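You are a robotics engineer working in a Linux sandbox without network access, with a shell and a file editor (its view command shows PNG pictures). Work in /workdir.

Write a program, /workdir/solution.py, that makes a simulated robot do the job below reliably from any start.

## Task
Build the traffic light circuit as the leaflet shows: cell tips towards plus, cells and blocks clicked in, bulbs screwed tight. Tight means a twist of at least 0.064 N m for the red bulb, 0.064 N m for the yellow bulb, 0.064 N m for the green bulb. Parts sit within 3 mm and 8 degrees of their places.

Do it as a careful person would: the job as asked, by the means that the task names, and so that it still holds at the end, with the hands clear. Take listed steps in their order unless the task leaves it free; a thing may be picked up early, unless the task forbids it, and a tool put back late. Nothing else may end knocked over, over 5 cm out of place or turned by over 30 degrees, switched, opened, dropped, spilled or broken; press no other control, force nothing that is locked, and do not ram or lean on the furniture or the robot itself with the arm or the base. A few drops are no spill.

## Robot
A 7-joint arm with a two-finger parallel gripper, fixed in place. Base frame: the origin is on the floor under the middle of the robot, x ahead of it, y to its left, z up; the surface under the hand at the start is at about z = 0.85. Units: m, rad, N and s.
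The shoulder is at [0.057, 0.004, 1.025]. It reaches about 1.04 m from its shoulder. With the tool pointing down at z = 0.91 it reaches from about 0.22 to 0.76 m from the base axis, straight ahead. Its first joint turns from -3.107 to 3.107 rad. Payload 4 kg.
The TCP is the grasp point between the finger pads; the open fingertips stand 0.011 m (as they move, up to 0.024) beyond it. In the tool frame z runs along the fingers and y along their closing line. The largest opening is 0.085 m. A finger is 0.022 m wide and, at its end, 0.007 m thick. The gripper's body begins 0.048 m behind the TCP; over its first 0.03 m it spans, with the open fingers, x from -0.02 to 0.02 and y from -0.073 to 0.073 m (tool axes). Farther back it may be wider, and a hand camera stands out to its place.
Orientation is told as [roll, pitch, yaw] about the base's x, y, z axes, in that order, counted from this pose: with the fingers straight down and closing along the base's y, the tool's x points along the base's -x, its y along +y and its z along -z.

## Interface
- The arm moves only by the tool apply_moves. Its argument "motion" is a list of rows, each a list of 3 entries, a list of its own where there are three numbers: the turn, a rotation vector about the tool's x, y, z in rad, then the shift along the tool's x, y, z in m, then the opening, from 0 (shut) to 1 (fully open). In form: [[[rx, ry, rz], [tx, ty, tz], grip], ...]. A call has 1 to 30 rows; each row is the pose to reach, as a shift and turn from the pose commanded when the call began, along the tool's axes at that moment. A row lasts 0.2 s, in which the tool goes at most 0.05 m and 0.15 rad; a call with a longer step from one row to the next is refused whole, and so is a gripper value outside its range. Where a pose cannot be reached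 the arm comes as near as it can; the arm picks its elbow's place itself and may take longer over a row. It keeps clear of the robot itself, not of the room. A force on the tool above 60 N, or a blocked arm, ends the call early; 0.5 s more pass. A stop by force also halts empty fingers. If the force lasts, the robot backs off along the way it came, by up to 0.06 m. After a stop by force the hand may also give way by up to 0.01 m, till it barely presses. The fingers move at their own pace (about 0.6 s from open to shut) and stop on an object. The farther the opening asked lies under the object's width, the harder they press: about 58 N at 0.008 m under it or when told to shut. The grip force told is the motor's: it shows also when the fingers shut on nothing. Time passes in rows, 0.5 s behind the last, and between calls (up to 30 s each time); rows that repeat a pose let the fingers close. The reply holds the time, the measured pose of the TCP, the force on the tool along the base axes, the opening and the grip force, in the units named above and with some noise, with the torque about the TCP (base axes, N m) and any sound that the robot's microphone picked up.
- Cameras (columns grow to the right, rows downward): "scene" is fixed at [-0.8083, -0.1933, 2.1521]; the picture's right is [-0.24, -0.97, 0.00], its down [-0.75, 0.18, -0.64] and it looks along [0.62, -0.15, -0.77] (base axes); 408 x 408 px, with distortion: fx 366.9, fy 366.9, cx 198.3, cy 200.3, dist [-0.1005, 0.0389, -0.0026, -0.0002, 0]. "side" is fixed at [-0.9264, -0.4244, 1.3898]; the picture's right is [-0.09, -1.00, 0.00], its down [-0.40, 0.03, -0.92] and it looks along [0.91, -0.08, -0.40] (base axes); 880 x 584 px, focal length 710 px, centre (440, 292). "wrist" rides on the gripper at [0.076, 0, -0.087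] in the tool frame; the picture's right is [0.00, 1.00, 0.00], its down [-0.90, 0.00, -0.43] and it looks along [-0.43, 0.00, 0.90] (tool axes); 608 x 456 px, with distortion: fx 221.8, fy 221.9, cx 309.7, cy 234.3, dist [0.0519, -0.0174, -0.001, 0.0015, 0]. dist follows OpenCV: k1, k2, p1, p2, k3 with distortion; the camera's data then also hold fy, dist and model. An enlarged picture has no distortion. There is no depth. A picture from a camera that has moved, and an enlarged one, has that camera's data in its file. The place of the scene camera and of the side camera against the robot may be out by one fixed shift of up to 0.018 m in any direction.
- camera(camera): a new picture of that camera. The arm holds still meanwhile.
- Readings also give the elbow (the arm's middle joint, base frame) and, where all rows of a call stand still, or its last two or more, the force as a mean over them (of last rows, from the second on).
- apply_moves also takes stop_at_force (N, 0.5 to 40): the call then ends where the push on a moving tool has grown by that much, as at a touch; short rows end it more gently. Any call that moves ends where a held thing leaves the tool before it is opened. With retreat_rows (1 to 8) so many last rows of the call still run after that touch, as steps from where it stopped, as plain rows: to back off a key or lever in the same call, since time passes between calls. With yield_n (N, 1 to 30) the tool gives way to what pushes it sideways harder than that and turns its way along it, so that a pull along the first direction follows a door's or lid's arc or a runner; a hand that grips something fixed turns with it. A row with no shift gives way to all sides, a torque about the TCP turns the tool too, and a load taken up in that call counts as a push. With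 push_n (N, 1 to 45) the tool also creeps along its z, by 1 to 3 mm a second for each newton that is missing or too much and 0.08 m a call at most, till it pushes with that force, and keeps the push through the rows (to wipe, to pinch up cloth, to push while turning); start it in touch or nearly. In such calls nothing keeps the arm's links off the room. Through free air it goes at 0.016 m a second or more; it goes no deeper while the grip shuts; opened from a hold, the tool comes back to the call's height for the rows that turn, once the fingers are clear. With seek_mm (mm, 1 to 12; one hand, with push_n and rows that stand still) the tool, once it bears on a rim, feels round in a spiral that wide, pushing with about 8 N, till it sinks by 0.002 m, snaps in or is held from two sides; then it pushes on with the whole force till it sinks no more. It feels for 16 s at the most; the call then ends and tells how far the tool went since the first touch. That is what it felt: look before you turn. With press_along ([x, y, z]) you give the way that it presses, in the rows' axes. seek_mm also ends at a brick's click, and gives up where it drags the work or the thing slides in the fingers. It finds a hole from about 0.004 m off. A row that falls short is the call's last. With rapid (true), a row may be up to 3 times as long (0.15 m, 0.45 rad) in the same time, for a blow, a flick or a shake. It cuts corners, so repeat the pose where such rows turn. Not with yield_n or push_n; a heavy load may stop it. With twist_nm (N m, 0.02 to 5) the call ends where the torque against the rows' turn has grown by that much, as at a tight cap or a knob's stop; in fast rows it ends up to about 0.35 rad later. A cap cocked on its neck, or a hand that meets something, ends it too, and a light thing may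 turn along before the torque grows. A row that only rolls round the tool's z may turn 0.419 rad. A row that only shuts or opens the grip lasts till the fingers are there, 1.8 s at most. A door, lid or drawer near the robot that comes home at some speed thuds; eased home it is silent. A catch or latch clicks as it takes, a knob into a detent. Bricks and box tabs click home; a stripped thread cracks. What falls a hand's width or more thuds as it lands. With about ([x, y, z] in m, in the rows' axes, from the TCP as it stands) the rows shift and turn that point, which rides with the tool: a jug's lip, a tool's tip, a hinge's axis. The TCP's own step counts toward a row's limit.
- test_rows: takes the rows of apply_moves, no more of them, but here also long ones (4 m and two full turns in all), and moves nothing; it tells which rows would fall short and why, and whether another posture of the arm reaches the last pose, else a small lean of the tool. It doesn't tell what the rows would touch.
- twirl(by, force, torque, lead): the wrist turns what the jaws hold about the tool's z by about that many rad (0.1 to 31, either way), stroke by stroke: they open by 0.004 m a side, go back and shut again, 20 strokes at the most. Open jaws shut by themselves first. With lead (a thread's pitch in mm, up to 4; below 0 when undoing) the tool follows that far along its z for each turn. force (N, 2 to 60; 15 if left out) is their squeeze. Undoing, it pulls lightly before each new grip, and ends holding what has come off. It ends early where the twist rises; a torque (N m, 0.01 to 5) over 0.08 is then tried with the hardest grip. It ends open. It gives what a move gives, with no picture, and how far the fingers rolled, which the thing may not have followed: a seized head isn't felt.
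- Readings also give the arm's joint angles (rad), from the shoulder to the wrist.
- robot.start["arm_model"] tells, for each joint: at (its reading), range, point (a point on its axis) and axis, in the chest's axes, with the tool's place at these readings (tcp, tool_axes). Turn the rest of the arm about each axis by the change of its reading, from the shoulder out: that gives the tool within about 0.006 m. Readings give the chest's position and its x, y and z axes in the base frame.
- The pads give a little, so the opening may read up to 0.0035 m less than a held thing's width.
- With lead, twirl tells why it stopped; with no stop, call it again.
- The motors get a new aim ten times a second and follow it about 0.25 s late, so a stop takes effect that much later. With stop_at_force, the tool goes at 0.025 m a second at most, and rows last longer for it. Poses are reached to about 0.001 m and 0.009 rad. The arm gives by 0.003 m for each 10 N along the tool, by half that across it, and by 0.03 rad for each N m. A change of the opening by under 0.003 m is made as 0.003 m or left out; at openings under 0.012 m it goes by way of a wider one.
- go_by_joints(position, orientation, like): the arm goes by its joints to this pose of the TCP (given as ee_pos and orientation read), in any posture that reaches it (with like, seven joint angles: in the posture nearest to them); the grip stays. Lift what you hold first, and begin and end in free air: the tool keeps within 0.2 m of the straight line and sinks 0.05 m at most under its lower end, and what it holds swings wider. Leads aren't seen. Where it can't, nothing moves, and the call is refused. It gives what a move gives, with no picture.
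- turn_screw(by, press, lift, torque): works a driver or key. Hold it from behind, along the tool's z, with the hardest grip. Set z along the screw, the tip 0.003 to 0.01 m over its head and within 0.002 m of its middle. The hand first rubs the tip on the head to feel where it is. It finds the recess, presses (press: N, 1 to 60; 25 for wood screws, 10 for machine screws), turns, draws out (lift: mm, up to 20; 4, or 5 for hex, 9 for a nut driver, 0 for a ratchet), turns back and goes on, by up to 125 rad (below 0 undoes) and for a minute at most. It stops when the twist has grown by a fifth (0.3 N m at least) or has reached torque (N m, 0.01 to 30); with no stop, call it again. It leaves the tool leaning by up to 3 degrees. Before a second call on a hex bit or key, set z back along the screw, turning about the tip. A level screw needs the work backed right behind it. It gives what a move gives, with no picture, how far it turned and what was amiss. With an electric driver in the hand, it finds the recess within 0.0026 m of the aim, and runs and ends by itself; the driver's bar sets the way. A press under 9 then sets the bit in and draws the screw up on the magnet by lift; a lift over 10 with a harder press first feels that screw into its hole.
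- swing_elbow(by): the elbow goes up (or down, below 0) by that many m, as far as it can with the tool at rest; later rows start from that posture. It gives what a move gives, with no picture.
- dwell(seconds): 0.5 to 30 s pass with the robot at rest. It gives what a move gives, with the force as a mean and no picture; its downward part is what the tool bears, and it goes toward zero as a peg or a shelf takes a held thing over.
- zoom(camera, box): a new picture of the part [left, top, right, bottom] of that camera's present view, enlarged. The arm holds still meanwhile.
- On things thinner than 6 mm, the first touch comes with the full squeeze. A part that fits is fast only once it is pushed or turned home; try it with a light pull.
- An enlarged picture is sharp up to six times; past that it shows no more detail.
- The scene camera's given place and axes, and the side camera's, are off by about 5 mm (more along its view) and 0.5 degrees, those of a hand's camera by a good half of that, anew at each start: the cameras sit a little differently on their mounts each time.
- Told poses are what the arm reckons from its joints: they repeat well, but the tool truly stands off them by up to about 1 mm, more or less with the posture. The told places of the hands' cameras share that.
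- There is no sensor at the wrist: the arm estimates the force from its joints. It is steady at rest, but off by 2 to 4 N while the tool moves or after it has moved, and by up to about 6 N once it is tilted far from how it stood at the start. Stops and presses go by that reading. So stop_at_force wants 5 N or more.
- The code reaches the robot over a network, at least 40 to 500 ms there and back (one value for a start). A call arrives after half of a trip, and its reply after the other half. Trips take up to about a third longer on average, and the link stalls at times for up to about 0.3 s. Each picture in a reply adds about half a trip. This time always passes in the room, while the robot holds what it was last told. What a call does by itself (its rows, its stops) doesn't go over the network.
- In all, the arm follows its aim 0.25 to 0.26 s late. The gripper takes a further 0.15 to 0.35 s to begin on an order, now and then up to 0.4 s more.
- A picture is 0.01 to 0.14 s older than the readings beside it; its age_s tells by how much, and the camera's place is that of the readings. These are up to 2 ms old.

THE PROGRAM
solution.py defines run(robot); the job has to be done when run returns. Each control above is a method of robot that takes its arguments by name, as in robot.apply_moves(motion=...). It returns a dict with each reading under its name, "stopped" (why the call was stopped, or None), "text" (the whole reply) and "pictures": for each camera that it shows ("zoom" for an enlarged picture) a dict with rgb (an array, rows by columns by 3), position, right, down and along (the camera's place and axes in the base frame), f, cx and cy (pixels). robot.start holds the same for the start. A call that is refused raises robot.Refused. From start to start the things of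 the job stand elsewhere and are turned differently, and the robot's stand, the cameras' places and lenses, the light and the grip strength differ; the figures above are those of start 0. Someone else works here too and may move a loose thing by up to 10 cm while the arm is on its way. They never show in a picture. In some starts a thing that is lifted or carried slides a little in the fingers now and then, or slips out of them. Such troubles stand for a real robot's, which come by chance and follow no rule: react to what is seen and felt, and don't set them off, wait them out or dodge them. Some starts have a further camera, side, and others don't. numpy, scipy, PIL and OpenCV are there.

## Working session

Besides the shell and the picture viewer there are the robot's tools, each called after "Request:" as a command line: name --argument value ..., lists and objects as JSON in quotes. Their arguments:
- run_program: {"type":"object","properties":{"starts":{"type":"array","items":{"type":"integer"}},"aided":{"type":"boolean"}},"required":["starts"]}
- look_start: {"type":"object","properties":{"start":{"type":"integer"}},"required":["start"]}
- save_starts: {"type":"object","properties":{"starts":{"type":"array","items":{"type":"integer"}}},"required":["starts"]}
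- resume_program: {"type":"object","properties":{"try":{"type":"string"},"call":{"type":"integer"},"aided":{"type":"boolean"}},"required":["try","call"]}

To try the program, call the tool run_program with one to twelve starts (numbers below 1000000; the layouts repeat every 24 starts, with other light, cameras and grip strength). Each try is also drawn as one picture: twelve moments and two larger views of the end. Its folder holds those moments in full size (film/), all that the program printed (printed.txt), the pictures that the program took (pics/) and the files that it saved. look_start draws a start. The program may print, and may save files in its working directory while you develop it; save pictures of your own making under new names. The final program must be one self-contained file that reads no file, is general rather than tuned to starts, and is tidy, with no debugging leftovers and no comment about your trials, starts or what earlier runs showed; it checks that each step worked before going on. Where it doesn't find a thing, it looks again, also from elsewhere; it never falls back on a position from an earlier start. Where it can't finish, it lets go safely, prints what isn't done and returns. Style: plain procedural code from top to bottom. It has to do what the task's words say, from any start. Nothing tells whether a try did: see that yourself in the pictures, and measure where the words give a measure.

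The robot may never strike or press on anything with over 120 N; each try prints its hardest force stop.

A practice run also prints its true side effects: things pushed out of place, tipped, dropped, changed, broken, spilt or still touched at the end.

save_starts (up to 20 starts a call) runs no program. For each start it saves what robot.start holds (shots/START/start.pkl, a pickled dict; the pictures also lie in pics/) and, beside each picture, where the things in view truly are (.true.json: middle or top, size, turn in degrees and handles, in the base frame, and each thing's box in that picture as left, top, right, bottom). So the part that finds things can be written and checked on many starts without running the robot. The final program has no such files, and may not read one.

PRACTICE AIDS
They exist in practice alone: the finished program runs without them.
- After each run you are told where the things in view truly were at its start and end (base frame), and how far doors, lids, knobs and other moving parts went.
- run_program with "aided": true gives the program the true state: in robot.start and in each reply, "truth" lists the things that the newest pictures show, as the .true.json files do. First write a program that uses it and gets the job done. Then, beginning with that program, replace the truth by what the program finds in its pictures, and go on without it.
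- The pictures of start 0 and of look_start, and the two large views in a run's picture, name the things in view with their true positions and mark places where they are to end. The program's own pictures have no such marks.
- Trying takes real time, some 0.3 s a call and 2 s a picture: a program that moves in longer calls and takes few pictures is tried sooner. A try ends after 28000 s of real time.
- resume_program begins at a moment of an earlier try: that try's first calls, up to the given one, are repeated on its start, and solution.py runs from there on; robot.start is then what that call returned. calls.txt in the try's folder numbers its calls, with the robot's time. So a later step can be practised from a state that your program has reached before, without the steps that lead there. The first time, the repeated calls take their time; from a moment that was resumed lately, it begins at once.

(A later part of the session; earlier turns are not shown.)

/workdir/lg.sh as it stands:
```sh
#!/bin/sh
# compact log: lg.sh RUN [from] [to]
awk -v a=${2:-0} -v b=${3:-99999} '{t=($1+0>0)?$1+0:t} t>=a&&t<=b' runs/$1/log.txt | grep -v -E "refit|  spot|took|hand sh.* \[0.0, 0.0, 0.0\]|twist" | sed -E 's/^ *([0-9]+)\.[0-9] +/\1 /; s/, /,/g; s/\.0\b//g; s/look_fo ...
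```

Request:
run_program --starts '[57,81,59,95,63,68]' --aided true

```text
start 57: the program ran to its end; ended at 1241 s after 670 calls; force stops 0; side effects: none; picture: runs/033_start57/film.png
truly, at the start (base frame, m): circuit board middle [0.36, -0.277, 0.871], turned -131.0 degrees; round cell middle [0.234, -0.346, 0.863], turned 143.0 degrees; round cell middle [0.056, -0.561, 0.881], turned -46.0 degrees; fuse block middle [0.074, -0.527, 0.875], turned -135.0 degrees; red bulb holder middle [0.633, -0.151, 0.879], turned -134.0 degrees; yellow bulb holder middle [0.577, -0.209, 0.879], turned -134.0 degrees; green bulb holder middle [0.689, -0.094, 0.879], turned -134.0 degrees; red bulb middle [0.241, -0.645, 0.864], turned 125.0 degrees; yellow bulb middle [0.414, -0.472, 0.864], turned -75.0 degrees; green bulb middle [0.307, -0.558, 0.862], turned 53.0 degrees; red button block middle [0.499, -0.132, 0.876], turned -134.0 degrees; yellow button block middle [0.502, 0.008, 0.862], turned 133.0 degrees; green button block middle [0.555, -0.074, 0.876], turned -134.0 degrees; bulb board middle [0.17, -0.509, 0.862], turned -135.0 degrees; flower vase middle [0.219, -0.771, 0.915], turned 45.0 degrees; clock box middle [0.346, -0.686, 0.89], turned -143.0 degrees
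truly, at the end (base frame, m): circuit board middle [0.36, -0.277, 0.871], turned -131.0 degrees; round cell middle [0.393, -0.344, 0.887], turned -131.0 degrees; round cell middle [0.43, -0.3, 0.888], turned -131.0 degrees; fuse block middle [0.297, -0.348, 0.878], turned 50.0 degrees; red bulb holder middle [0.414, -0.212, 0.882], turned -131.0 degrees; yellow bulb holder middle [0.375, -0.257, 0.882], turned -131.0 degrees; green bulb holder middle [0.336, -0.303, 0.882], turned -131.0 degrees; red bulb middle [0.414, -0.212, 0.915], turned -81.0 degrees; yellow bulb middle [0.374, -0.257, 0.915], turned -163.0 degrees; green bulb middle [0.336, -0.303, 0.915], turned 171.0 degrees; red button block middle [0.372, -0.175, 0.88], turned -131.0 degrees; yellow button block middle [0.332, -0.22, 0.88], turned 49.0 degrees; green button block middle [0.293, -0.266, 0.88], turned -131.0 degrees; bulb board middle [0.17, -0.509, 0.862], turned -135.0 degrees
The circuit is built.

start 81: the program ran to its end; ended at 1190 s after 672 calls; force stops 0; side effects: none; picture: runs/033_start81/film.png
truly, at the start (base frame, m): circuit board middle [0.36, -0.277, 0.871], turned -131.0 degrees; round cell middle [0.234, -0.346, 0.863], turned 143.0 degrees; round cell middle [0.056, -0.561, 0.881], turned -46.0 degrees; fuse block middle [0.074, -0.527, 0.875], turned -135.0 degrees; red bulb holder middle [0.633, -0.151, 0.879], turned -134.0 degrees; yellow bulb holder middle [0.577, -0.208, 0.879], turned -134.0 degrees; green bulb holder middle [0.689, -0.094, 0.879], turned -134.0 degrees; red bulb middle [0.241, -0.644, 0.864], turned 126.0 degrees; yellow bulb middle [0.414, -0.472, 0.864], turned -75.0 degrees; green bulb middle [0.308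, -0.558, 0.862], turned 53.0 degrees; red button block middle [0.499, -0.131, 0.876], turned -134.0 degrees; yellow button block middle [0.502, 0.009, 0.862], turned 133.0 degrees; green button block middle [0.555, -0.074, 0.876], turned -134.0 degrees; plug block board middle [0.594, -0.113, 0.859], turned -134.0 degrees; board marker middle [0.534, -0.364, 0.859], turned 49.0 degrees
truly, at the end (base frame, m): circuit board middle [0.36, -0.277, 0.871], turned -131.0 degrees; round cell middle [0.393, -0.344, 0.887], turned -131.0 degrees; round cell middle [0.431, -0.3, 0.887], turned -131.0 degrees; fuse block middle [0.297, -0.348, 0.878], turned 49.0 degrees; red bulb holder middle [0.414, -0.212, 0.882], turned -131.0 degrees; yellow bulb holder middle [0.375, -0.257, 0.883], turned -131.0 degrees; green bulb holder middle [0.336, -0.302, 0.883], turned -131.0 degrees; red bulb middle [0.414, -0.212, 0.915], turned 76.0 degrees; yellow bulb middle [0.375, -0.257, 0.916], turned -179.0 degrees; green bulb middle [0.336, -0.302, 0.915], turned -175.0 degrees; red button block middle [0.372, -0.175, 0.88], turned -130.0 degrees; yellow button block middle [0.333, -0.22, 0.88], turned 49.0 degrees; green button block middle [0.293, -0.266, 0.88], turned -131.0 degrees; bulb board middle [0.17, -0.509, 0.862], turned -135.0 degrees
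green bulb: it did not come up with the fingers
The circuit is built.

start 59: the program ran to its end; ended at 1188 s after 737 calls; force stops 0; side effects: none; picture: runs/033_start59/film.png
truly, at the start (base frame, m): circuit board middle [0.474, -0.309, 0.871], turned -137.0 degrees; round cell middle [0.257, -0.644, 0.881], turned -176.0 degrees; round cell middle [0.343, -0.627, 0.881], turned 62.0 degrees; fuse block middle [0.18, -0.562, 0.875], turned -135.0 degrees; red bulb holder middle [0.725, -0.173, 0.879], turned -135.0 degrees; yellow bulb holder middle [0.731, -0.442, 0.862], turned -39.0 degrees; green bulb holder middle [0.781, -0.117, 0.879], turned -135.0 degrees; red bulb middle [0.494, -0.539, 0.864], turned 107.0 degrees; yellow bulb middle [0.372, -0.425, 0.862], turned 120.0 degrees; green bulb middle [0.141, -0.488, 0.864], turned 10.0 degrees; red button block middle [0.59, -0.152, 0.876], turned -135.0 degrees; yellow button block middle [0.686, 0.067, 0.862], turned -115.0 degrees; green button block middle [0.647, -0.096, 0.876], turned -135.0 degrees; bulb board middle [0.276, -0.545, 0.862], turned -135.0 degrees
truly, at the end (base frame, m): circuit board middle [0.474, -0.309, 0.871], turned -137.0 degrees; round cell middle [0.541, -0.339, 0.887], turned -137.0 degrees; round cell middle [0.499, -0.379, 0.887], turned -137.0 degrees; fuse block middle [0.403, -0.372, 0.878], turned -137.0 degrees; red bulb holder middle [0.535, -0.25, 0.882], turned -137.0 degrees; yellow bulb holder middle [0.491, -0.291, 0.882], turned 43.0 degrees; green bulb holder middle [0.447, -0.331, 0.882], turned -137.0 degrees; red bulb middle [0.535, -0.25, 0.915], turned -105.0 degrees; yellow bulb middle [0.491, -0.291, 0.915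], turned -175.0 degrees; green bulb middle [0.447, -0.331, 0.915], turned 25.0 degrees; red button block middle [0.497, -0.209, 0.88], turned -137.0 degrees; yellow button block middle [0.453, -0.25, 0.88], turned 43.0 degrees; green button block middle [0.409, -0.29, 0.88], turned -137.0 degrees; plug block board middle [0.685, -0.135, 0.859], turned -135.0 degrees
The circuit is built.

start 95: the program ran to its end; ended at 1806 s after 952 calls; force stops 0; side effects: none; picture: runs/033_start95/film.png
truly, at the start (base frame, m): circuit board middle [0.304, -0.304, 0.871], turned -135.0 degrees; round cell middle [0.094, -0.443, 0.881], turned 131.0 degrees; round cell middle [0.137, -0.26, 0.863], turned -20.0 degrees; fuse block middle [0.004, -0.527, 0.875], turned -135.0 degrees; red bulb holder middle [0.475, -0.276, 0.866], turned -134.0 degrees; yellow bulb holder middle [0.375, -0.175, 0.866], turned 47.0 degrees; green bulb holder middle [0.607, 0.044, 0.862], turned 73.0 degrees; red bulb middle [-0.089, -0.523, 0.864], turned 175.0 degrees; yellow bulb middle [0.233, -0.438, 0.864], turned -77.0 degrees; green bulb middle [0.085, -0.608, 0.877], turned -135.0 degrees; red button block middle [0.43, 0.009, 0.865], turned 125.0 degrees; yellow button block middle [0.646, -0.195, 0.862], turned 178.0 degrees; green button block middle [0.47, -0.06, 0.876], turned -135.0 degrees; plug block board middle [0.509, -0.099, 0.859], turned -135.0 degrees; board marker middle [0.463, -0.364, 0.859], turned 49.0 degrees
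truly, at the end (base frame, m): circuit board middle [0.304, -0.304, 0.871], turned -135.0 degrees; round cell middle [0.332, -0.373, 0.887], turned -135.0 degrees; round cell middle [0.373, -0.332, 0.887], turned -135.0 degrees; fuse block middle [0.236, -0.37, 0.878], turned -135.0 degrees; red bulb holder middle [0.363, -0.243, 0.882], turned 45.0 degrees; yellow bulb holder middle [0.321, -0.286, 0.884], turned 45.0 degrees; green bulb holder middle [0.278, -0.328, 0.882], turned -135.0 degrees; red bulb middle [0.363, -0.243, 0.915], turned 94.0 degrees; yellow bulb middle [0.322, -0.287, 0.917], turned -158.0 degrees; green bulb middle [0.278, -0.328, 0.915], turned 13.0 degrees; red button block middle [0.324, -0.203, 0.88], turned -134.0 degrees; yellow button block middle [0.281, -0.246, 0.88], turned -135.0 degrees; green button block middle [0.239, -0.288, 0.88], turned 45.0 degrees; board marker middle [0.463, -0.364, 0.859], turned 49.0 degrees; big barcoded slide box middle [0.396, -0.552, 0.877], turned -131.0 degrees; bulb board middle [0.096, -0.513, 0.862], turned -136.0 degrees
blue fuse block: it is not where it was looked for
yellow bulb: the tray is not where it was
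The circuit is built.

start 63: the program ran to its end; ended at 1409 s after 730 calls; force stops 0; side effects: none; picture: runs/033_start63/film.png
truly, at the start (base frame, m): circuit board middle [0.285, -0.354, 0.871], turned -142.0 degrees; round cell middle [0.103, -0.512, 0.881], turned 134.0 degrees; round cell middle [0.134, -0.666, 0.881], turned 53.0 degrees; fuse block middle [0.004, -0.598, 0.875], turned -135.0 degrees; red bulb holder middle [0.546, -0.201, 0.879], turned -145.0 degrees; yellow bulb holder middle [0.48, -0.246, 0.879], turned -145.0 degrees; green bulb holder middle [0.669, -0.249, 0.871], turned -2.0 degrees; red bulb middle [0.007, -0.469, 0.864], turned 164.0 degrees; yellow bulb middle [0.198, -0.566, 0.877], turned -135.0 degrees; green bulb middle [0.167, -0.725, 0.864], turned -35.0 degrees; red button block middle [0.463, -0.004, 0.862], turned -68.0 degrees; yellow button block middle [0.548, -0.065, 0.876], turned -145.0 degrees; green button block middle [0.483, -0.11, 0.876], turned -145.0 degrees; bulb board middle [0.099, -0.58, 0.862], turned -135.0 degrees; board marker middle [0.463, -0.435, 0.859], turned 49.0 degrees; big barcoded slide box middle [0.396, -0.622, 0.877], turned -131.0 degrees
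truly, at the end (base frame, m): circuit board middle [0.285, -0.354, 0.871], turned -142.0 degrees; round cell middle [0.304, -0.425, 0.887], turned -142.0 degrees; round cell middle [0.35, -0.39, 0.887], turned -142.0 degrees; fuse block middle [0.209, -0.41, 0.878], turned 38.0 degrees; red bulb holder middle [0.352, -0.3, 0.882], turned -142.0 degrees; yellow bulb holder middle [0.304, -0.337, 0.882], turned -142.0 degrees; green bulb holder middle [0.257, -0.374, 0.882], turned 38.0 degrees; red bulb middle [0.351, -0.3, 0.915], turned 79.0 degrees; yellow bulb middle [0.304, -0.337, 0.915], turned 114.0 degrees; green bulb middle [0.257, -0.374, 0.915], turned -44.0 degrees; red button block middle [0.317, -0.256, 0.88], turned -142.0 degrees; yellow button block middle [0.27, -0.292, 0.88], turned 38.0 degrees; green button block middle [0.222, -0.329, 0.88], turned 38.0 degrees; bulb board middle [0.099, -0.578, 0.862], turned -135.0 degrees; board marker middle [0.463, -0.435, 0.859], turned 49.0 degrees; big barcoded slide box middle [0.396, -0.622, 0.877], turned -131.0 degrees
green holder: it no longer lies as it did
green holder: it no longer lies as it did
The circuit is built.

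start 68: the program ran to its end; ended at 1426 s after 726 calls; force stops 0; side effects: none; picture: runs/033_start68/film.png
truly, at the start (base frame, m): circuit board middle [0.368, -0.274, 0.871], turned -137.0 degrees; round cell middle [0.25, -0.435, 0.881], turned 70.0 degrees; round cell middle [0.156, -0.592, 0.881], turned -175.0 degrees; fuse block middle [0.046, -0.453, 0.866], turned 138.0 degrees; red bulb holder middle [0.696, 0.011, 0.866], turned 41.0 degrees; yellow bulb holder middle [0.576, -0.193, 0.879], turned -139.0 degrees; green bulb holder middle [0.696, -0.087, 0.879], turned -139.0 degrees; red bulb middle [0.312, -0.578, 0.864], turned 120.0 degrees; yellow bulb middle [0.141, -0.349, 0.862], turned 28.0 degrees; green bulb middle [0.204, -0.664, 0.864], turned 41.0 degrees; red button block middle [0.504, -0.11, 0.876], turned -139.0 degrees; yellow button block middle [0.571, 0.079, 0.862], turned 112.0 degrees; green button block middle [0.564, -0.057, 0.876], turned -139.0 degrees; bulb board middle [0.17, -0.509, 0.862], turned -135.0 degrees; board marker middle [0.534, -0.364, 0.859], turned 49.0 degrees
truly, at the end (base frame, m): circuit board middle [0.368, -0.275, 0.871], turned -138.0 degrees; round cell middle [0.436, -0.305, 0.887], turned -137.0 degrees; round cell middle [0.393, -0.344, 0.887], turned -137.0 degrees; fuse block middle [0.297, -0.337, 0.878], turned 42.0 degrees; red bulb holder middle [0.43, -0.216, 0.883], turned 42.0 degrees; yellow bulb holder middle [0.386, -0.256, 0.883], turned -138.0 degrees; green bulb holder middle [0.342, -0.297, 0.882], turned 42.0 degrees; red bulb middle [0.43, -0.216, 0.916], turned -129.0 degrees; yellow bulb middle [0.386, -0.256, 0.915], turned 118.0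 degrees; green bulb middle [0.342, -0.297, 0.915], turned -66.0 degrees; red button block middle [0.392, -0.174, 0.88], turned -138.0 degrees; yellow button block middle [0.348, -0.215, 0.88], turned 42.0 degrees; green button block middle [0.303, -0.255, 0.88], turned 42.0 degrees; bulb board middle [0.17, -0.509, 0.862], turned -135.0 degrees
The circuit is built.
```

```bash
cd /workdir; ./lg.sh 033_start95 | tail -150
```

```text
blue fuse: it is not where it was looked for
366 survey [[100.6,-509.3],[510.6,-99.1]] missing []
415 LF blue fuse True sh0.79 v1400 tilt1 r0.53 [-0.6,-0.7,-0.9] err[1,-1,0] tt0 d012
415 grip 0 w24 +0/0 m5 > fit
424 reached sh1.00 [0,-0.4,-0] d013
425 hand sh0.95 [-0.8,0.1,0.8] [0,0.4,-0] err[1,-1,-1] tt0 d014
436 touch left 0.8 [-0,1,1] 
442 pressed False sank 0.2 max 24 now 8
451 pressed True sank 1.2 max 44 now 10
454 seated blue fuse True fast c0.96 dz-0.6 err[1,-1,0] tt0 d016
464 LF red holder True sh0.72 v1570 tilt52 r0.50 [0.6,-0.7,-2.1] err[2,0,-1] tt52 d017
464 grip 1.3 w40 +52/0 m4 > fit
479 reached sh0.95 [-1,0.7,-0.1] d018
481 hand sh0.76 [0.4,-1.7,-0.2] [-0,0.3,-0.1] err[1,0,0] tt51 d019
496 touch left 8.5 [-0,0,1] 
504 pressed False sank 5.8 max 26 now 6
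510 pressed True sank 4.8 max 33 now 10
513 seated red holder True fast c0.96 dz-0.7 err[1,-1,0] tt0 d021
525 LF yellow holder True sh0.85 v1772 tilt51 r0.36 [-0.1,0,-1.9] err[2,0,0] tt51 d022
525 grip 2.1 w40 +36/0 m4 > fit
537 reached sh1.00 [-0.3,-0.4,0.3] d023
539 hand sh0.80 [-1.3,-0.6,-1] [-0.1,-0.2,0.1] err[2,0,0] tt51 d024
549 touch left 5.8 [-1,1,-3] 
557 pressed True sank 6 max 23 now 6
561 seated yellow holder True fast c0.96 dz-0.3 err[1,0,-1] tt0 d026
573 LF green holder True sh0.61 v1409 tilt91 r0.55 [0.5,-0.2,0.1] err[2,1,-1] tt90 d027
573 grip 3.2 w40 -38/1 m5 > stand
591 reached sh0.87 [-1.7,0.8,-0.9] d028
593 hand sh0.83 [0.4,-1.2,0.7] [-0.1,0.2,-0.1] err[2,1,-1] tt90 d029
605 touch left 1.5 [2,-0,1] 
619 LF green holder True sh0.80 v1053 tilt0 r0.55 [1,0.5,-1.7] err[1,0,0] tt0 d031
619 grip 0 w24 -0/0 m5 > fit
630 reached sh0.99 [-0,0,0.1] d032
632 hand sh0.83 [0.4,-0.6,0.4] [-0.1,-0.3,-0] err[2,0,0] tt0 d033
643 touch left 9.6 [0,2,2] 
650 pressed False sank 5.2 max 23 now 8
658 pressed True sank 5.6 max 31 now 8
661 seated green holder True fast c0.89 dz0.2 err[2,0,0] tt0 d035
673 LF red bulb True sh0.85 v1137 tilt96 r0.55 [-0.7,-0.8,0.2] err[1,-1,0] tt96 d036
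673 grip 3.9 w27 +1/0 m5 > lay
684 reached sh0.84 [-0.2,-0.9,-0.4] d037
686 hand sh0.63 [0.6,-1.2,0.6] [-0,0,0] err[0,-1,-1] tt96 d038
698 touch left -0 [2,1,1] 
712 LF red bulb True sh0.78 v1071 tilt95 r0.52 [2.7,-1.4,0.3] err[1,-1,0] tt96 d040
712 grip 2.7 w27 -35/0 m5 > stand
729 reached sh0.83 [-0.8,1.5,-0] d041
730 hand sh0.62 [0.7,-0.8,0.8] [-0,0,-0] err[1,1,0] tt96 d042
744 hand sh0.66 [0.8,-0.1,0.1] [-0,-0.1,0] err[0,0,2] tt0 d043
748 touch left 1.8 [-5,2,2] 
774 LF red bulb True sh0.51 v504 tilt17 r0.56 [1,0.7,0.5] err[2,0,-1] tt0 d044
774 grip 0 w27 -0/0 m5 > fit
783 reached sh0.77 [-0.6,0.2,-0.7] d045
784 hand sh0.36 [0.9,-0.4,0.9] [-0,-0.1,0] err[1,0,-1] tt2 d046
790 hand sh0.58 [0.3,-0.2,-0.4] [0,0.3,-0] err[1,1,-1] tt2 d047
794 touch left 6.6 [-0,2,0] 
797 seated red bulb True c0.97 dz4.8 err[2,0,-4] tt0 d048
879 seated red bulb True fast c0.97 dz1.1 err[2,-1,0] tt1 d049
888 LF yellow bulb True sh0.73 v1257 tilt94 r0.48 [-0.2,-1.5,-1.9] err[2,0,0] tt96 d050
888 grip 11.7 w44 +0/0 m4 > OBLIQUE
899 reached sh0.83 [-0.1,-0.9,-0.5] d051
905 STOPPED stopped in row 1: the held thing left the tool; the commanded pose is now the measured one [1,0,-0] [238,-43
907 hand sh0.27 [-0.3,0.3,-0.2] [-0,0,0] err[3,-1,0] tt96 d052
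921 touch left 0.4 [-0,0,-1] 
936 LF yellow bulb True sh0.67 v1226 tilt95 r0.56 [4.9,2.2,-0.6] err[1,-1,0] tt96 d054
936 grip 3.7 w27 -5/0 m5 > lay
944 reached sh0.96 [0.3,-0.1,0.1] d055
945 hand sh0.35 [0.2,-0.5,-0.5] [-0,-0.4,0] err[1,0,0] tt96 d056
959 touch left 0.1 [0,-1,2] 
974 LF yellow bulb True sh0.67 v1126 tilt95 r0.56 [2.7,-0.5,-1] err[1,0,-1] tt96 d058
974 grip 2.7 w27 -35/0 m5 > stand
993 reached sh0.76 [-2.2,1.8,-0] d059
994 hand sh0.38 [0.2,-0.9,0.2] [0,-0,0] err[1,0,-1] tt96 d060
1006 hand sh0.57 [0.2,-1,-0.1] [-0,-0,-0] err[-1,0,1] tt0 d061
yellow bulb: the tray is not where it was
1022 touch left -0.1 [-2,0,2] 
1112 survey [[96.9,-513.8],[511.2,-98.9]] missing []
1158 LF yellow bulb True sh0.75 v1305 tilt97 r0.56 [-0.4,0.2,-0.3] err[2,-1,-1] tt96 d062
1158 grip 2.7 w27 -37/0 m5 > stand
1176 reached sh0.77 [-1.7,1.8,-0.1] d063
1178 hand sh0.31 [0.5,-0.7,0.4] [-0,-0,0] err[1,0,-1] tt96 d064
1194 touch left 0.7 [-3,3,1] 
1208 LF yellow bulb True sh0.67 v915 tilt7 r0.56 [2.3,-0.1,-0.4] err[1,-1,-1] tt0 d066
1208 grip 0 w27 +0/0 m5 > fit
1221 reached sh1.00 [-1.3,-1.1,-0.8] d067
1222 hand sh0.23 [0.3,-0.4,0.1] [-0,0.1,-0] err[2,0,0] tt0 d068
1236 touch left 8 [1,1,-1] 
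1254 SOUGHT left -0.2 [0.6,-3.2,-11.2] 
1257 seated yellow bulb True c0.95 dz0.3 err[-1,3,-5] tt4 d070
1339 seated yellow bulb True fast c0.92 dz-1.6 err[1,2,-2] tt3 d071
1349 LF green bulb True sh0.67 v686 tilt11 r0.61 [-1.2,0.9,2.2] err[2,-1,-1] tt0 d072
1349 grip 0 w27 +0/0 m5 > fit
1360 reached sh0.72 [-1.1,1.7,-0.3] d073
1362 hand sh0.74 [-0.6,-1.5,-0.6] [-0,-0.1,0] err[1,0,0] tt4 d074
1377 touch left 0.9 [0,-1,2] 
1380 seated green bulb True c0.83 dz4.5 err[1,0,-4] tt0 d076
1463 seated green bulb True fast c0.88 dz0.2 err[1,0,0] tt0 d077
1480 LF red button True sh0.97 v2140 tilt107 r0.37 [-0.8,1.4,0.5] err[2,1,-1] tt108 d078
1480 grip 4.9 w40 +10/0 m4 > lay
1492 reached sh0.99 [-0.2,-0.4,0.2] d079
1494 hand sh0.94 [0.9,-0.7,1.4] [0,-0.1,0] err[2,0,-2] tt109 d080
1504 touch left -0.8 [0,0,0] 
1517 LF red button True sh0.66 v1287 tilt90 r0.50 [0.3,0.8,1.6] err[1,0,1] tt90 d082
1517 grip 2.9 w40 +60/1 m5 > stand
1538 reached sh0.82 [-0.6,-0.3,-0.5] d083
1539 hand sh0.52 [1.2,-0.8,1.1] [-0,-0.4,-0] err[0,0,2] tt90 d084
1550 touch left 1 [2,-0,1] 
1565 LF red button True sh0.75 v1186 tilt0 r0.55 [0.7,2.6,-1.2] err[1,0,1] tt0 d086
1565 grip 0 w24 -0/0 m5 > fit
1576 reached sh0.99 [-1,-0.1,-0] d087
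1577 hand sh0.75 [0.4,0.1,1.4] [-0,0.2,-0] err[2,0,0] tt0 d088
1589 touch left 0.6 [-0,-0,3] 
1595 pressed True sank 1.3 max 28 now 7
1598 seated red button True fast c0.93 dz-1.4 err[1,0,0] tt0 d090
1608 LF yellow button True sh0.65 v1450 tilt90 r0.62 [-0.2,-0.1,-0.1] err[2,1,-1] tt90 d091
1608 grip 5.9 w40 +37/1 m4 > lay
1621 reached sh0.99 [-0.6,-0.2,-0.5] d092
1622 hand sh0.89 [0.9,-0.6,0.8] [-0.1,-0.2,0.1] err[1,-1,0] tt90 d093
1638 touch left 0.6 [1,1,1] 
1653 LF yellow button True sh0.64 v1364 tilt89 r0.51 [1.8,-0.4,-0.5] err[2,0,0] tt90 d095
1653 grip 2.9 w40 +59/1 m5 > stand
1672 reached sh0.92 [-1.2,-0.2,-0.1] d096
1674 hand sh0.67 [0.8,-0.5,1.2] [-0,-0.3,0] err[0,-1,0] tt90 d097
1687 touch left -0.5 [-3,0,1] 
1699 LF yellow button True sh0.68 v1135 tilt0 r0.51 [1.9,-0.3,0.5] err[1,0,1] tt0 d099
1699 grip 0 w24 +0/0 m5 > fit
1710 reached sh0.99 [0.1,-0.3,-0.2] d100
1712 hand sh0.82 [0.3,-0.5,1.4] [-0,0.1,0] err[2,-1,0] tt0 d101
1723 touch left 1 [-2,1,1] 
1728 pressed False sank 0 max 22 now 6
1734 pressed True sank 1.2 max 31 now 8
1737 seated yellow button True fast c0.92 dz-1.3 err[2,-1,0] tt0 d103
1746 LF green button True sh0.79 v1368 tilt0 r0.42 [-0.2,1.2,2] err[2,0,1] tt0 d104
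1746 grip 0 w24 +0/0 m5 > fit
1762 reached sh0.92 [-1.5,-1.2,0.2] d105
1763 hand sh0.83 [0.5,-1.8,1.4] [-0.1,0.2,0] err[1,-1,-2] tt0 d106
1780 touch left -0.1 [-1,0,3] 
1785 pressed False sank 0.1 max 23 now 6
1792 pressed True sank 1.1 max 38 now 9
1795 seated green button True fast c0.95 dz-1.4 err[2,-1,0] tt0 d108
1802 inspect round cell in fast [0.8,0.8,-0.1] 1deg sh0.71 c0.92 
1802 inspect round cell in fast [-0.6,-0.6,0.1] 1deg sh0.74 c0.94 
1802 inspect blue fuse in fast [-0.5,0.1,-1.4] 1deg sh0.70 c0.87 
1802 inspect red bulb in fast [0,0,0] 0deg sh0.64 c0.96 
1802 inspect yellow bulb in fast [0,0,0] 0deg sh0.52 c0.95 
1802 inspect green bulb in fast [0,0,0] 0deg sh0.56 c0.95 
1802 inspect red button in fast [-0,0.4,-1] 1deg sh0.77 c0.95 
1802 inspect yellow button in fast [-0.3,0.6,-1.1] 2deg sh0.75 c0.89 
1802 inspect green button in fast [-0.3,0.4,-1.5] 1deg sh0.83 c0.96 
The circuit is built.
1806 cpu 248 wall 2147 mem 549
```

```bash
cd /workdir; wc -l src/*; cat src/90_work.py 2>/dev/null || cat src/90_work*
```

```text
   98 src/10_base.py
  143 src/20_arm.py
   87 src/30_pictures.py
   39 src/35_colours.py
  176 src/40_boards.py
   81 src/45_trays.py
  272 src/50_parts.py
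  100 src/60_room.py
  122 src/65_space.py
  173 src/70_plan.py
  327 src/80_look.py
  304 src/90_work.py
 1922 total
# ---------------------------------------------------------------- taking and putting

MOST_SURVEYS = 12


def back_off(job):
    move(job, within_reach(job.arm, shifted(job.tool, way_out(job.tool) * HOVER)), 0.02)


def reach_for(job, part, tool, width):
    """Brings the open fingers down round the part, after a last look that it is still there."""
    set_opening(job, width + SPARE_GAP)
    chart_room(job)
    travel(job, shifted(tool, way_out(tool) * HOVER))
    view = close_picture(job, part.pose[0], 0.04)
    seen, share = fit_edges(job, [view], part.kind, part.pose, (MM, 3 * MM, MM, 0.02, 0.02, 0.02), tool[1])
    if share < max(0.6 - 0.07 * job.troubles, 0.3):
        raise Trouble("it no longer lies as it did")
    part.failed_grips.append(tool)
    shift = tool[1][:, 1] * ((seen[0] - part.pose[0]) @ tool[1][:, 1])
    part.pose, tool = shifted(part.pose, shift), shifted(tool, shift)
    close = shifted(tool, way_out(tool) * 0.7 * HOVER)
    follow(job, between(job.tool, close, 5 * MM) + between(close, tool, 4 * MM), stop_at_force=TOUCH)
    if apart(job.tool, tool)[0] > 4 * MM:
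        back_off(job)
        raise Trouble("the fingers met something on the way down")


def squared(kind, hold):
    """A part's pose in the tool frame, turned to lie flat against the pads."""
    closing = hold[1][1]
    across = is_round(kind) and abs(closing[2]) < 0.7
    flat = unit(closing * ((1, 1, 0) if across else np.abs(closing) == np.abs(closing).max()))
    hold = hold[0], turn_onto(hold[1] @ flat, Y) @ hold[1]
    return rolled_towards(hold, Y) if across else hold


def tighten(job, least):
    """Shuts the fingers in small steps till they hold, or down to the least opening."""
    while job.reply["grip_force"] < 9 and job.opening > least:
        set_opening(job, job.opening - 3 * MM)


def close_on(job, part, width):
    """Shuts the fingers: hard on a block or a cell, but on a bulb only till they hold."""
    set_opening(job, width - 3.5 * MM if is_bulb(part.kind) else 0)
    tighten(job, 24 * MM)


def held_askew(job, plan):
    return plan.square and abs(job.gap - plan.width) > 4.5 * MM


def take(job, part):
    plan = choose_grip(job, part)
    if plan.square and plan.spot.use == "stand":
        chart_room(job)
        refit(job, plan.spot.base, look_at(job, pose_of(plan.spot)[0], 0.1, 2))
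    reach_for(job, part, plan.tool, plan.width)
    job.taken_at = job.tool
    close_on(job, part, plan.width)
    if holds_nothing(job) or held_askew(job, plan):
        set_opening(job, plan.width + SPARE_GAP)
        back_off(job)
        raise Trouble("the fingers did not close on it")
    job.held, job.plan, job.outline, part.failed_grips, part.presses = part, plan, None, [], 0
    job.hold = chain(invert(job.taken_at), part.pose)
    if plan.square:
        job.hold = squared(part.kind, job.hold)
    look_at_hand(job)
    if not move(job, within_reach(job.arm, shifted(job.tool, Z * HOVER)), 0.012) or holds_nothing(job):
        raise Trouble("it did not come up with the fingers")


def release(job):
    job.held.pose, job.held.seen_in, job.held = chain(job.tool, job.hold), False, None
    set_opening(job, job.gap + SPARE_GAP)
    back_off(job)


def touch_down(job, goal):
    """Gets plumb over the goal and sinks gently, to a little past it at most; True if something is felt."""
    above = shifted(goal, Z * min(job.tool[0][2] - goal[0][2], 25 * MM))
    way = between(job.tool, above, 5 * MM) + between(above, shifted(goal, -Z * 10 * MM), 3 * MM)
    return not follow(job, way, stop_at_force=TOUCH) or job.tool[0][2] > goal[0][2] - 7 * MM


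def press(job, force):
    """Pushes down in steps till it clicks or the force is reached, then eases off; True at a click."""
    for _ in range(12):
        clicked = "snap" in job.sounds
        if job.reply["wrist_force"][2] > force or not move(job, shifted(job.tool, -Z * 3 * MM)) or clicked:
            break
    for _ in range(4):
        if job.reply["wrist_force"][2] > 10:
            move(job, shifted(job.tool, Z * (job.reply["wrist_force"][2] - 5) * 0.3 * MM), 5 * MM)
    return "snap" in job.sounds


def line_up(job, spot):
    """Brings the held part over a spot and measures both in one picture; gives the tool's pose for the spot."""
    before = job.hold
    travel(job, shifted(chain(pose_of(spot), invert(job.hold)), Z * HOVER))
    view = look_at_hand(job)
    if max(np.array(apart(before, job.hold)) / (8 * MM, 7 * DEG)) > 1:
        raise Trouble("it has slid far in the fingers")
    refit(job, spot.base, [view])
    return chain(pose_of(spot), invert(job.hold))


def sink_into(job, spot, goal, clicks):
    """Lowers the held part onto its spot, feeling for the holes if it stops short; False if it does not get there."""
    job.sounds, deep_enough = "", goal[0][2] + (14 if clicks and job.held.kind is CELL else 7.5) * MM
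    if not touch_down(job, goal):
        return False
    if job.tool[0][2] > goal[0][2] + 22 * MM:
        back_off(job)
        raise Moved(f"something is in the way over the {spot.base.name}")
    if spot.use == "lay" or (clicks and press(job, 22)):
        return True
    if job.tool[0][2] > deep_enough:
        follow(job, [job.tool] * 2, push_n=22 if clicks else 11, seek_mm=4, press_along=(-Z @ job.tool[1]).tolist())
    if clicks and job.tool[0][2] < deep_enough and press(job, 47):
        return True
    return goal[0][2] - 4.5 * MM < job.tool[0][2] < deep_enough


def put(job, part):
    """Puts the held part into the board or, if it is not held the right way for that, onto a tray."""
    chart_room(job, part)
    spot = choose_spot(job, part, job.plan)
    if spot is None or held_askew(job, job.plan):
        put_back(job)
        raise Trouble("it cannot be put in as it sits in the hand")
    fitting, bulb = spot.use == "fit", is_bulb(part.kind)
    goal = shifted(line_up(job, spot), Z * 3 * MM * (fitting and bulb))
    if not sink_into(job, spot, goal, fitting and not bulb) or holds_nothing(job):
        back_off(job)
        spot.choice.value += 5 * (not fitting)
        raise Trouble(f"it does not go onto its place on the {spot.base.name}")
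    part.fast = fitting and not bulb and "snap" in job.sounds
    release(job)
    part.seen_in = fitting and looks_seated(job, part)


def upright_over(job, point, yaws):
    """The tool pointing straight down at a point, at the yaw of these that suits the wrist best."""
    return max(((point, turn(Z * yaw) @ DOWN) for yaw in yaws), key=lambda pose: -abs(posture(job.arm, pose)[0][6]))


def press_home(job, part):
    """Presses a part into its seat with the fingertips, set on its body either side of the middle."""
    gap = 22 * MM
    top = part.pose[0] + Z * ((13 if part.kind is CELL else 10) * MM + fingertip(gap))
    tool = upright_over(job, top, yaw_of(job.board.pose) + (part.kind is CELL) * np.pi / 2 + np.array([0, np.pi]))
    set_opening(job, gap)
    travel(job, shifted(tool, Z * HOVER))
    job.sounds = ""
    clicked = touch_down(job, tool) and press(job, 47)
    part.fast = clicked or over_seat(job, part) < 2 * MM
    back_off(job)


def twist_felt(job):
    """Gives the bulb between the fingers a small turn, and tells the twist with which it resists."""
    set_opening(job, 24 * MM)
    move(job, (job.tool[0], job.tool[1] @ turn(Z * 0.15)))
    loaded = keep(job, job.robot.dwell(seconds=0.6))["wrist_torque"][2]
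    set_opening(job, 36 * MM)
    return loaded - keep(job, job.robot.dwell(seconds=0.6))["wrist_torque"][2]


def screw_in(job, part):
    """Turns a bulb that stands in its holder till it is tight."""
    part.pose = shifted(chain(job.board.pose, part.slot), Z * 4 * MM)
    outward = polar(job.arm, part.pose[0])[0] + np.pi
    tool = upright_over(job, part.pose[0] + Z * (fingertip(27 * MM) - 8 * MM), [outward])
    set_opening(job, 38 * MM)
    travel(job, shifted(tool, Z * HOVER))
    refit(job, job.board, [enlarged_picture(job, HAND_BOX)])
    tool = np.r_[place(job.board.pose, part.slot[0])[:2], tool[0][2]], tool[1]
    if move(job, tool, 4 * MM, stop_at_force=TOUCH):
        keep(job, job.robot.twirl(by=19, force=15, torque=0.08, lead=2))
        part.fast = any(twist_felt(job) > 0.12 for _ in range(3))
    back_off(job)


# ---------------------------------------------------------------- the job

def parts_in_order():
    """The parts in the leaflet's order, each with its seat in the board's frame."""
    seats = [(CELL, (x, CELL_ROW, 16)) for x in (-28, 28)] + [(FUSE, (COLUMNS["blue"], HOLDER_ROW, 10))]
    for kinds, row, height in ((HOLDERS, HOLDER_ROW, 10), (BULBS, HOLDER_ROW, 50.6), (BUTTONS, BUTTON_ROW, 10)):
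        seats += [(kind, (COLUMNS[kind.colour], row, height)) for kind in kinds]
    return [Record(kind=kind, slot=(np.array(seat) * MM, LYING if kind is CELL else np.eye(3)), pose=None, leads=[],
                   fast=False, seen_in=False, searched=False, presses=0, failed_grips=[]) for kind, seat in seats]


def open_job(robot):
    job = Record(robot=robot, arm=read_arm(robot.start), sounds="", opening=FULL_GAP, mounts=[], mount_error=ORIGIN,
                 parts=parts_in_order(), trays=[], far_views=[], surveyed=[], clutter=None, room=None,
                 held=None, surveys=0, stale=True, troubles=0, setbacks=(Trouble, robot.Refused, ValueError, cv2.error))
    job.lens = make_view(job, keep(job, robot.start)["pictures"]["wrist"])
    return job


def next_step(job, part):
    """Does the next thing that brings the part nearer to being fast in its seat."""
    if job.stale:
        put_back(job)
        survey(job)
    if job.held:
        put(job, job.held)
        return
    if not part.seen_in and over_seat(job, part) is not None:
        inspect(job, [part], part.pose[0], 0.09)
    if part.seen_in and part.fast:
        return
    bulb = is_bulb(part.kind)
    if part.seen_in and (bulb or part.presses < 2):
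        part.presses, part.seen_in = part.presses + 1, False
        (screw_in if bulb else press_home)(job, part)
        if not part.fast:
            raise Trouble("it did not come tight" if bulb else "it did not click in")
        part.seen_in = looks_seated(job, part)
        return
    locate(job, part)
    rise = over_seat(job, part)
    if rise is not None and (bulb or rise < 2 * MM):
        part.seen_in, part.fast = True, not bulb
    else:
        take(job, part)


def note_loss(job):
    """Slack fingers shut further; if their part is gone, it is looked for under the hand next."""
    if not job.held:
        return
    keep(job, job.robot.dwell(seconds=0.5))
    tighten(job, 15.5 * MM)
    if holds_nothing(job):
        under = place(job.tool, job.hold[0])
        job.held.pose, job.held = (np.r_[under[:2], ground(job, under[None]) + 12 * MM], LYING), None


def put_back(job):
    """Sets a held part down where it was taken."""
    note_loss(job)
    if job.held:
        with suppress(Trouble):
            travel(job, within_reach(job.arm, shifted(job.taken_at, Z * HOVER)))
        touch_down(job, job.taken_at)
        release(job)


def fit_part(job, part):
    """Works on one part till it is fast in its seat and seen there, or has given too much trouble."""
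    job.troubles = 0
    for _ in range(30):
        if (part.fast and part.seen_in) or job.troubles > 9:
            break
        try:
            next_step(job, part)
        except job.setbacks as trouble:
            print(f"{part.kind.name}: {trouble}")
            job.troubles += 1
            job.stale = job.stale or (isinstance(trouble, Moved) and job.surveys < MOST_SURVEYS)
            note_loss(job)
            if job.troubles % 4 == 0:
                put_back(job)
    put_back(job)


def bulb_and_holder(job):
    return list(zip(*([part for part in job.parts if part.kind in kinds] for kinds in (BULBS, HOLDERS))))


def build(job):
    """Fits the parts in their order, then looks the board over; a holder is proved by the tight bulb in it."""
    for part in job.parts:
        if not any(part is bulb and not holder.fast for bulb, holder in bulb_and_holder(job)):
            fit_part(job, part)
    proved = [holder for bulb, holder in bulb_and_holder(job) if bulb.fast]
    job.troubles = 2
    to_check = [part for part in job.parts if part.fast and not any(part is holder for holder in proved)]
    inspect(job, to_check, job.board.pose[0], 0.12)


def run(robot):
    job = open_job(robot)
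    try:
        find_board(job)
        for _ in range(3):
            if not all(part.fast for part in job.parts):
                build(job)
    except job.setbacks as trouble:
        print(f"Stopped: {trouble}")
    with suppress(*job.setbacks):
        put_back(job)
        move(job, within_reach(job.arm, shifted(job.tool, Z * max(1.2 - job.tool[0][2], 0))))
    missing = [part.kind.name for part in job.parts if not part.fast]
    print("Not done: " + ", ".join(missing) if missing else "The circuit is built.")
```

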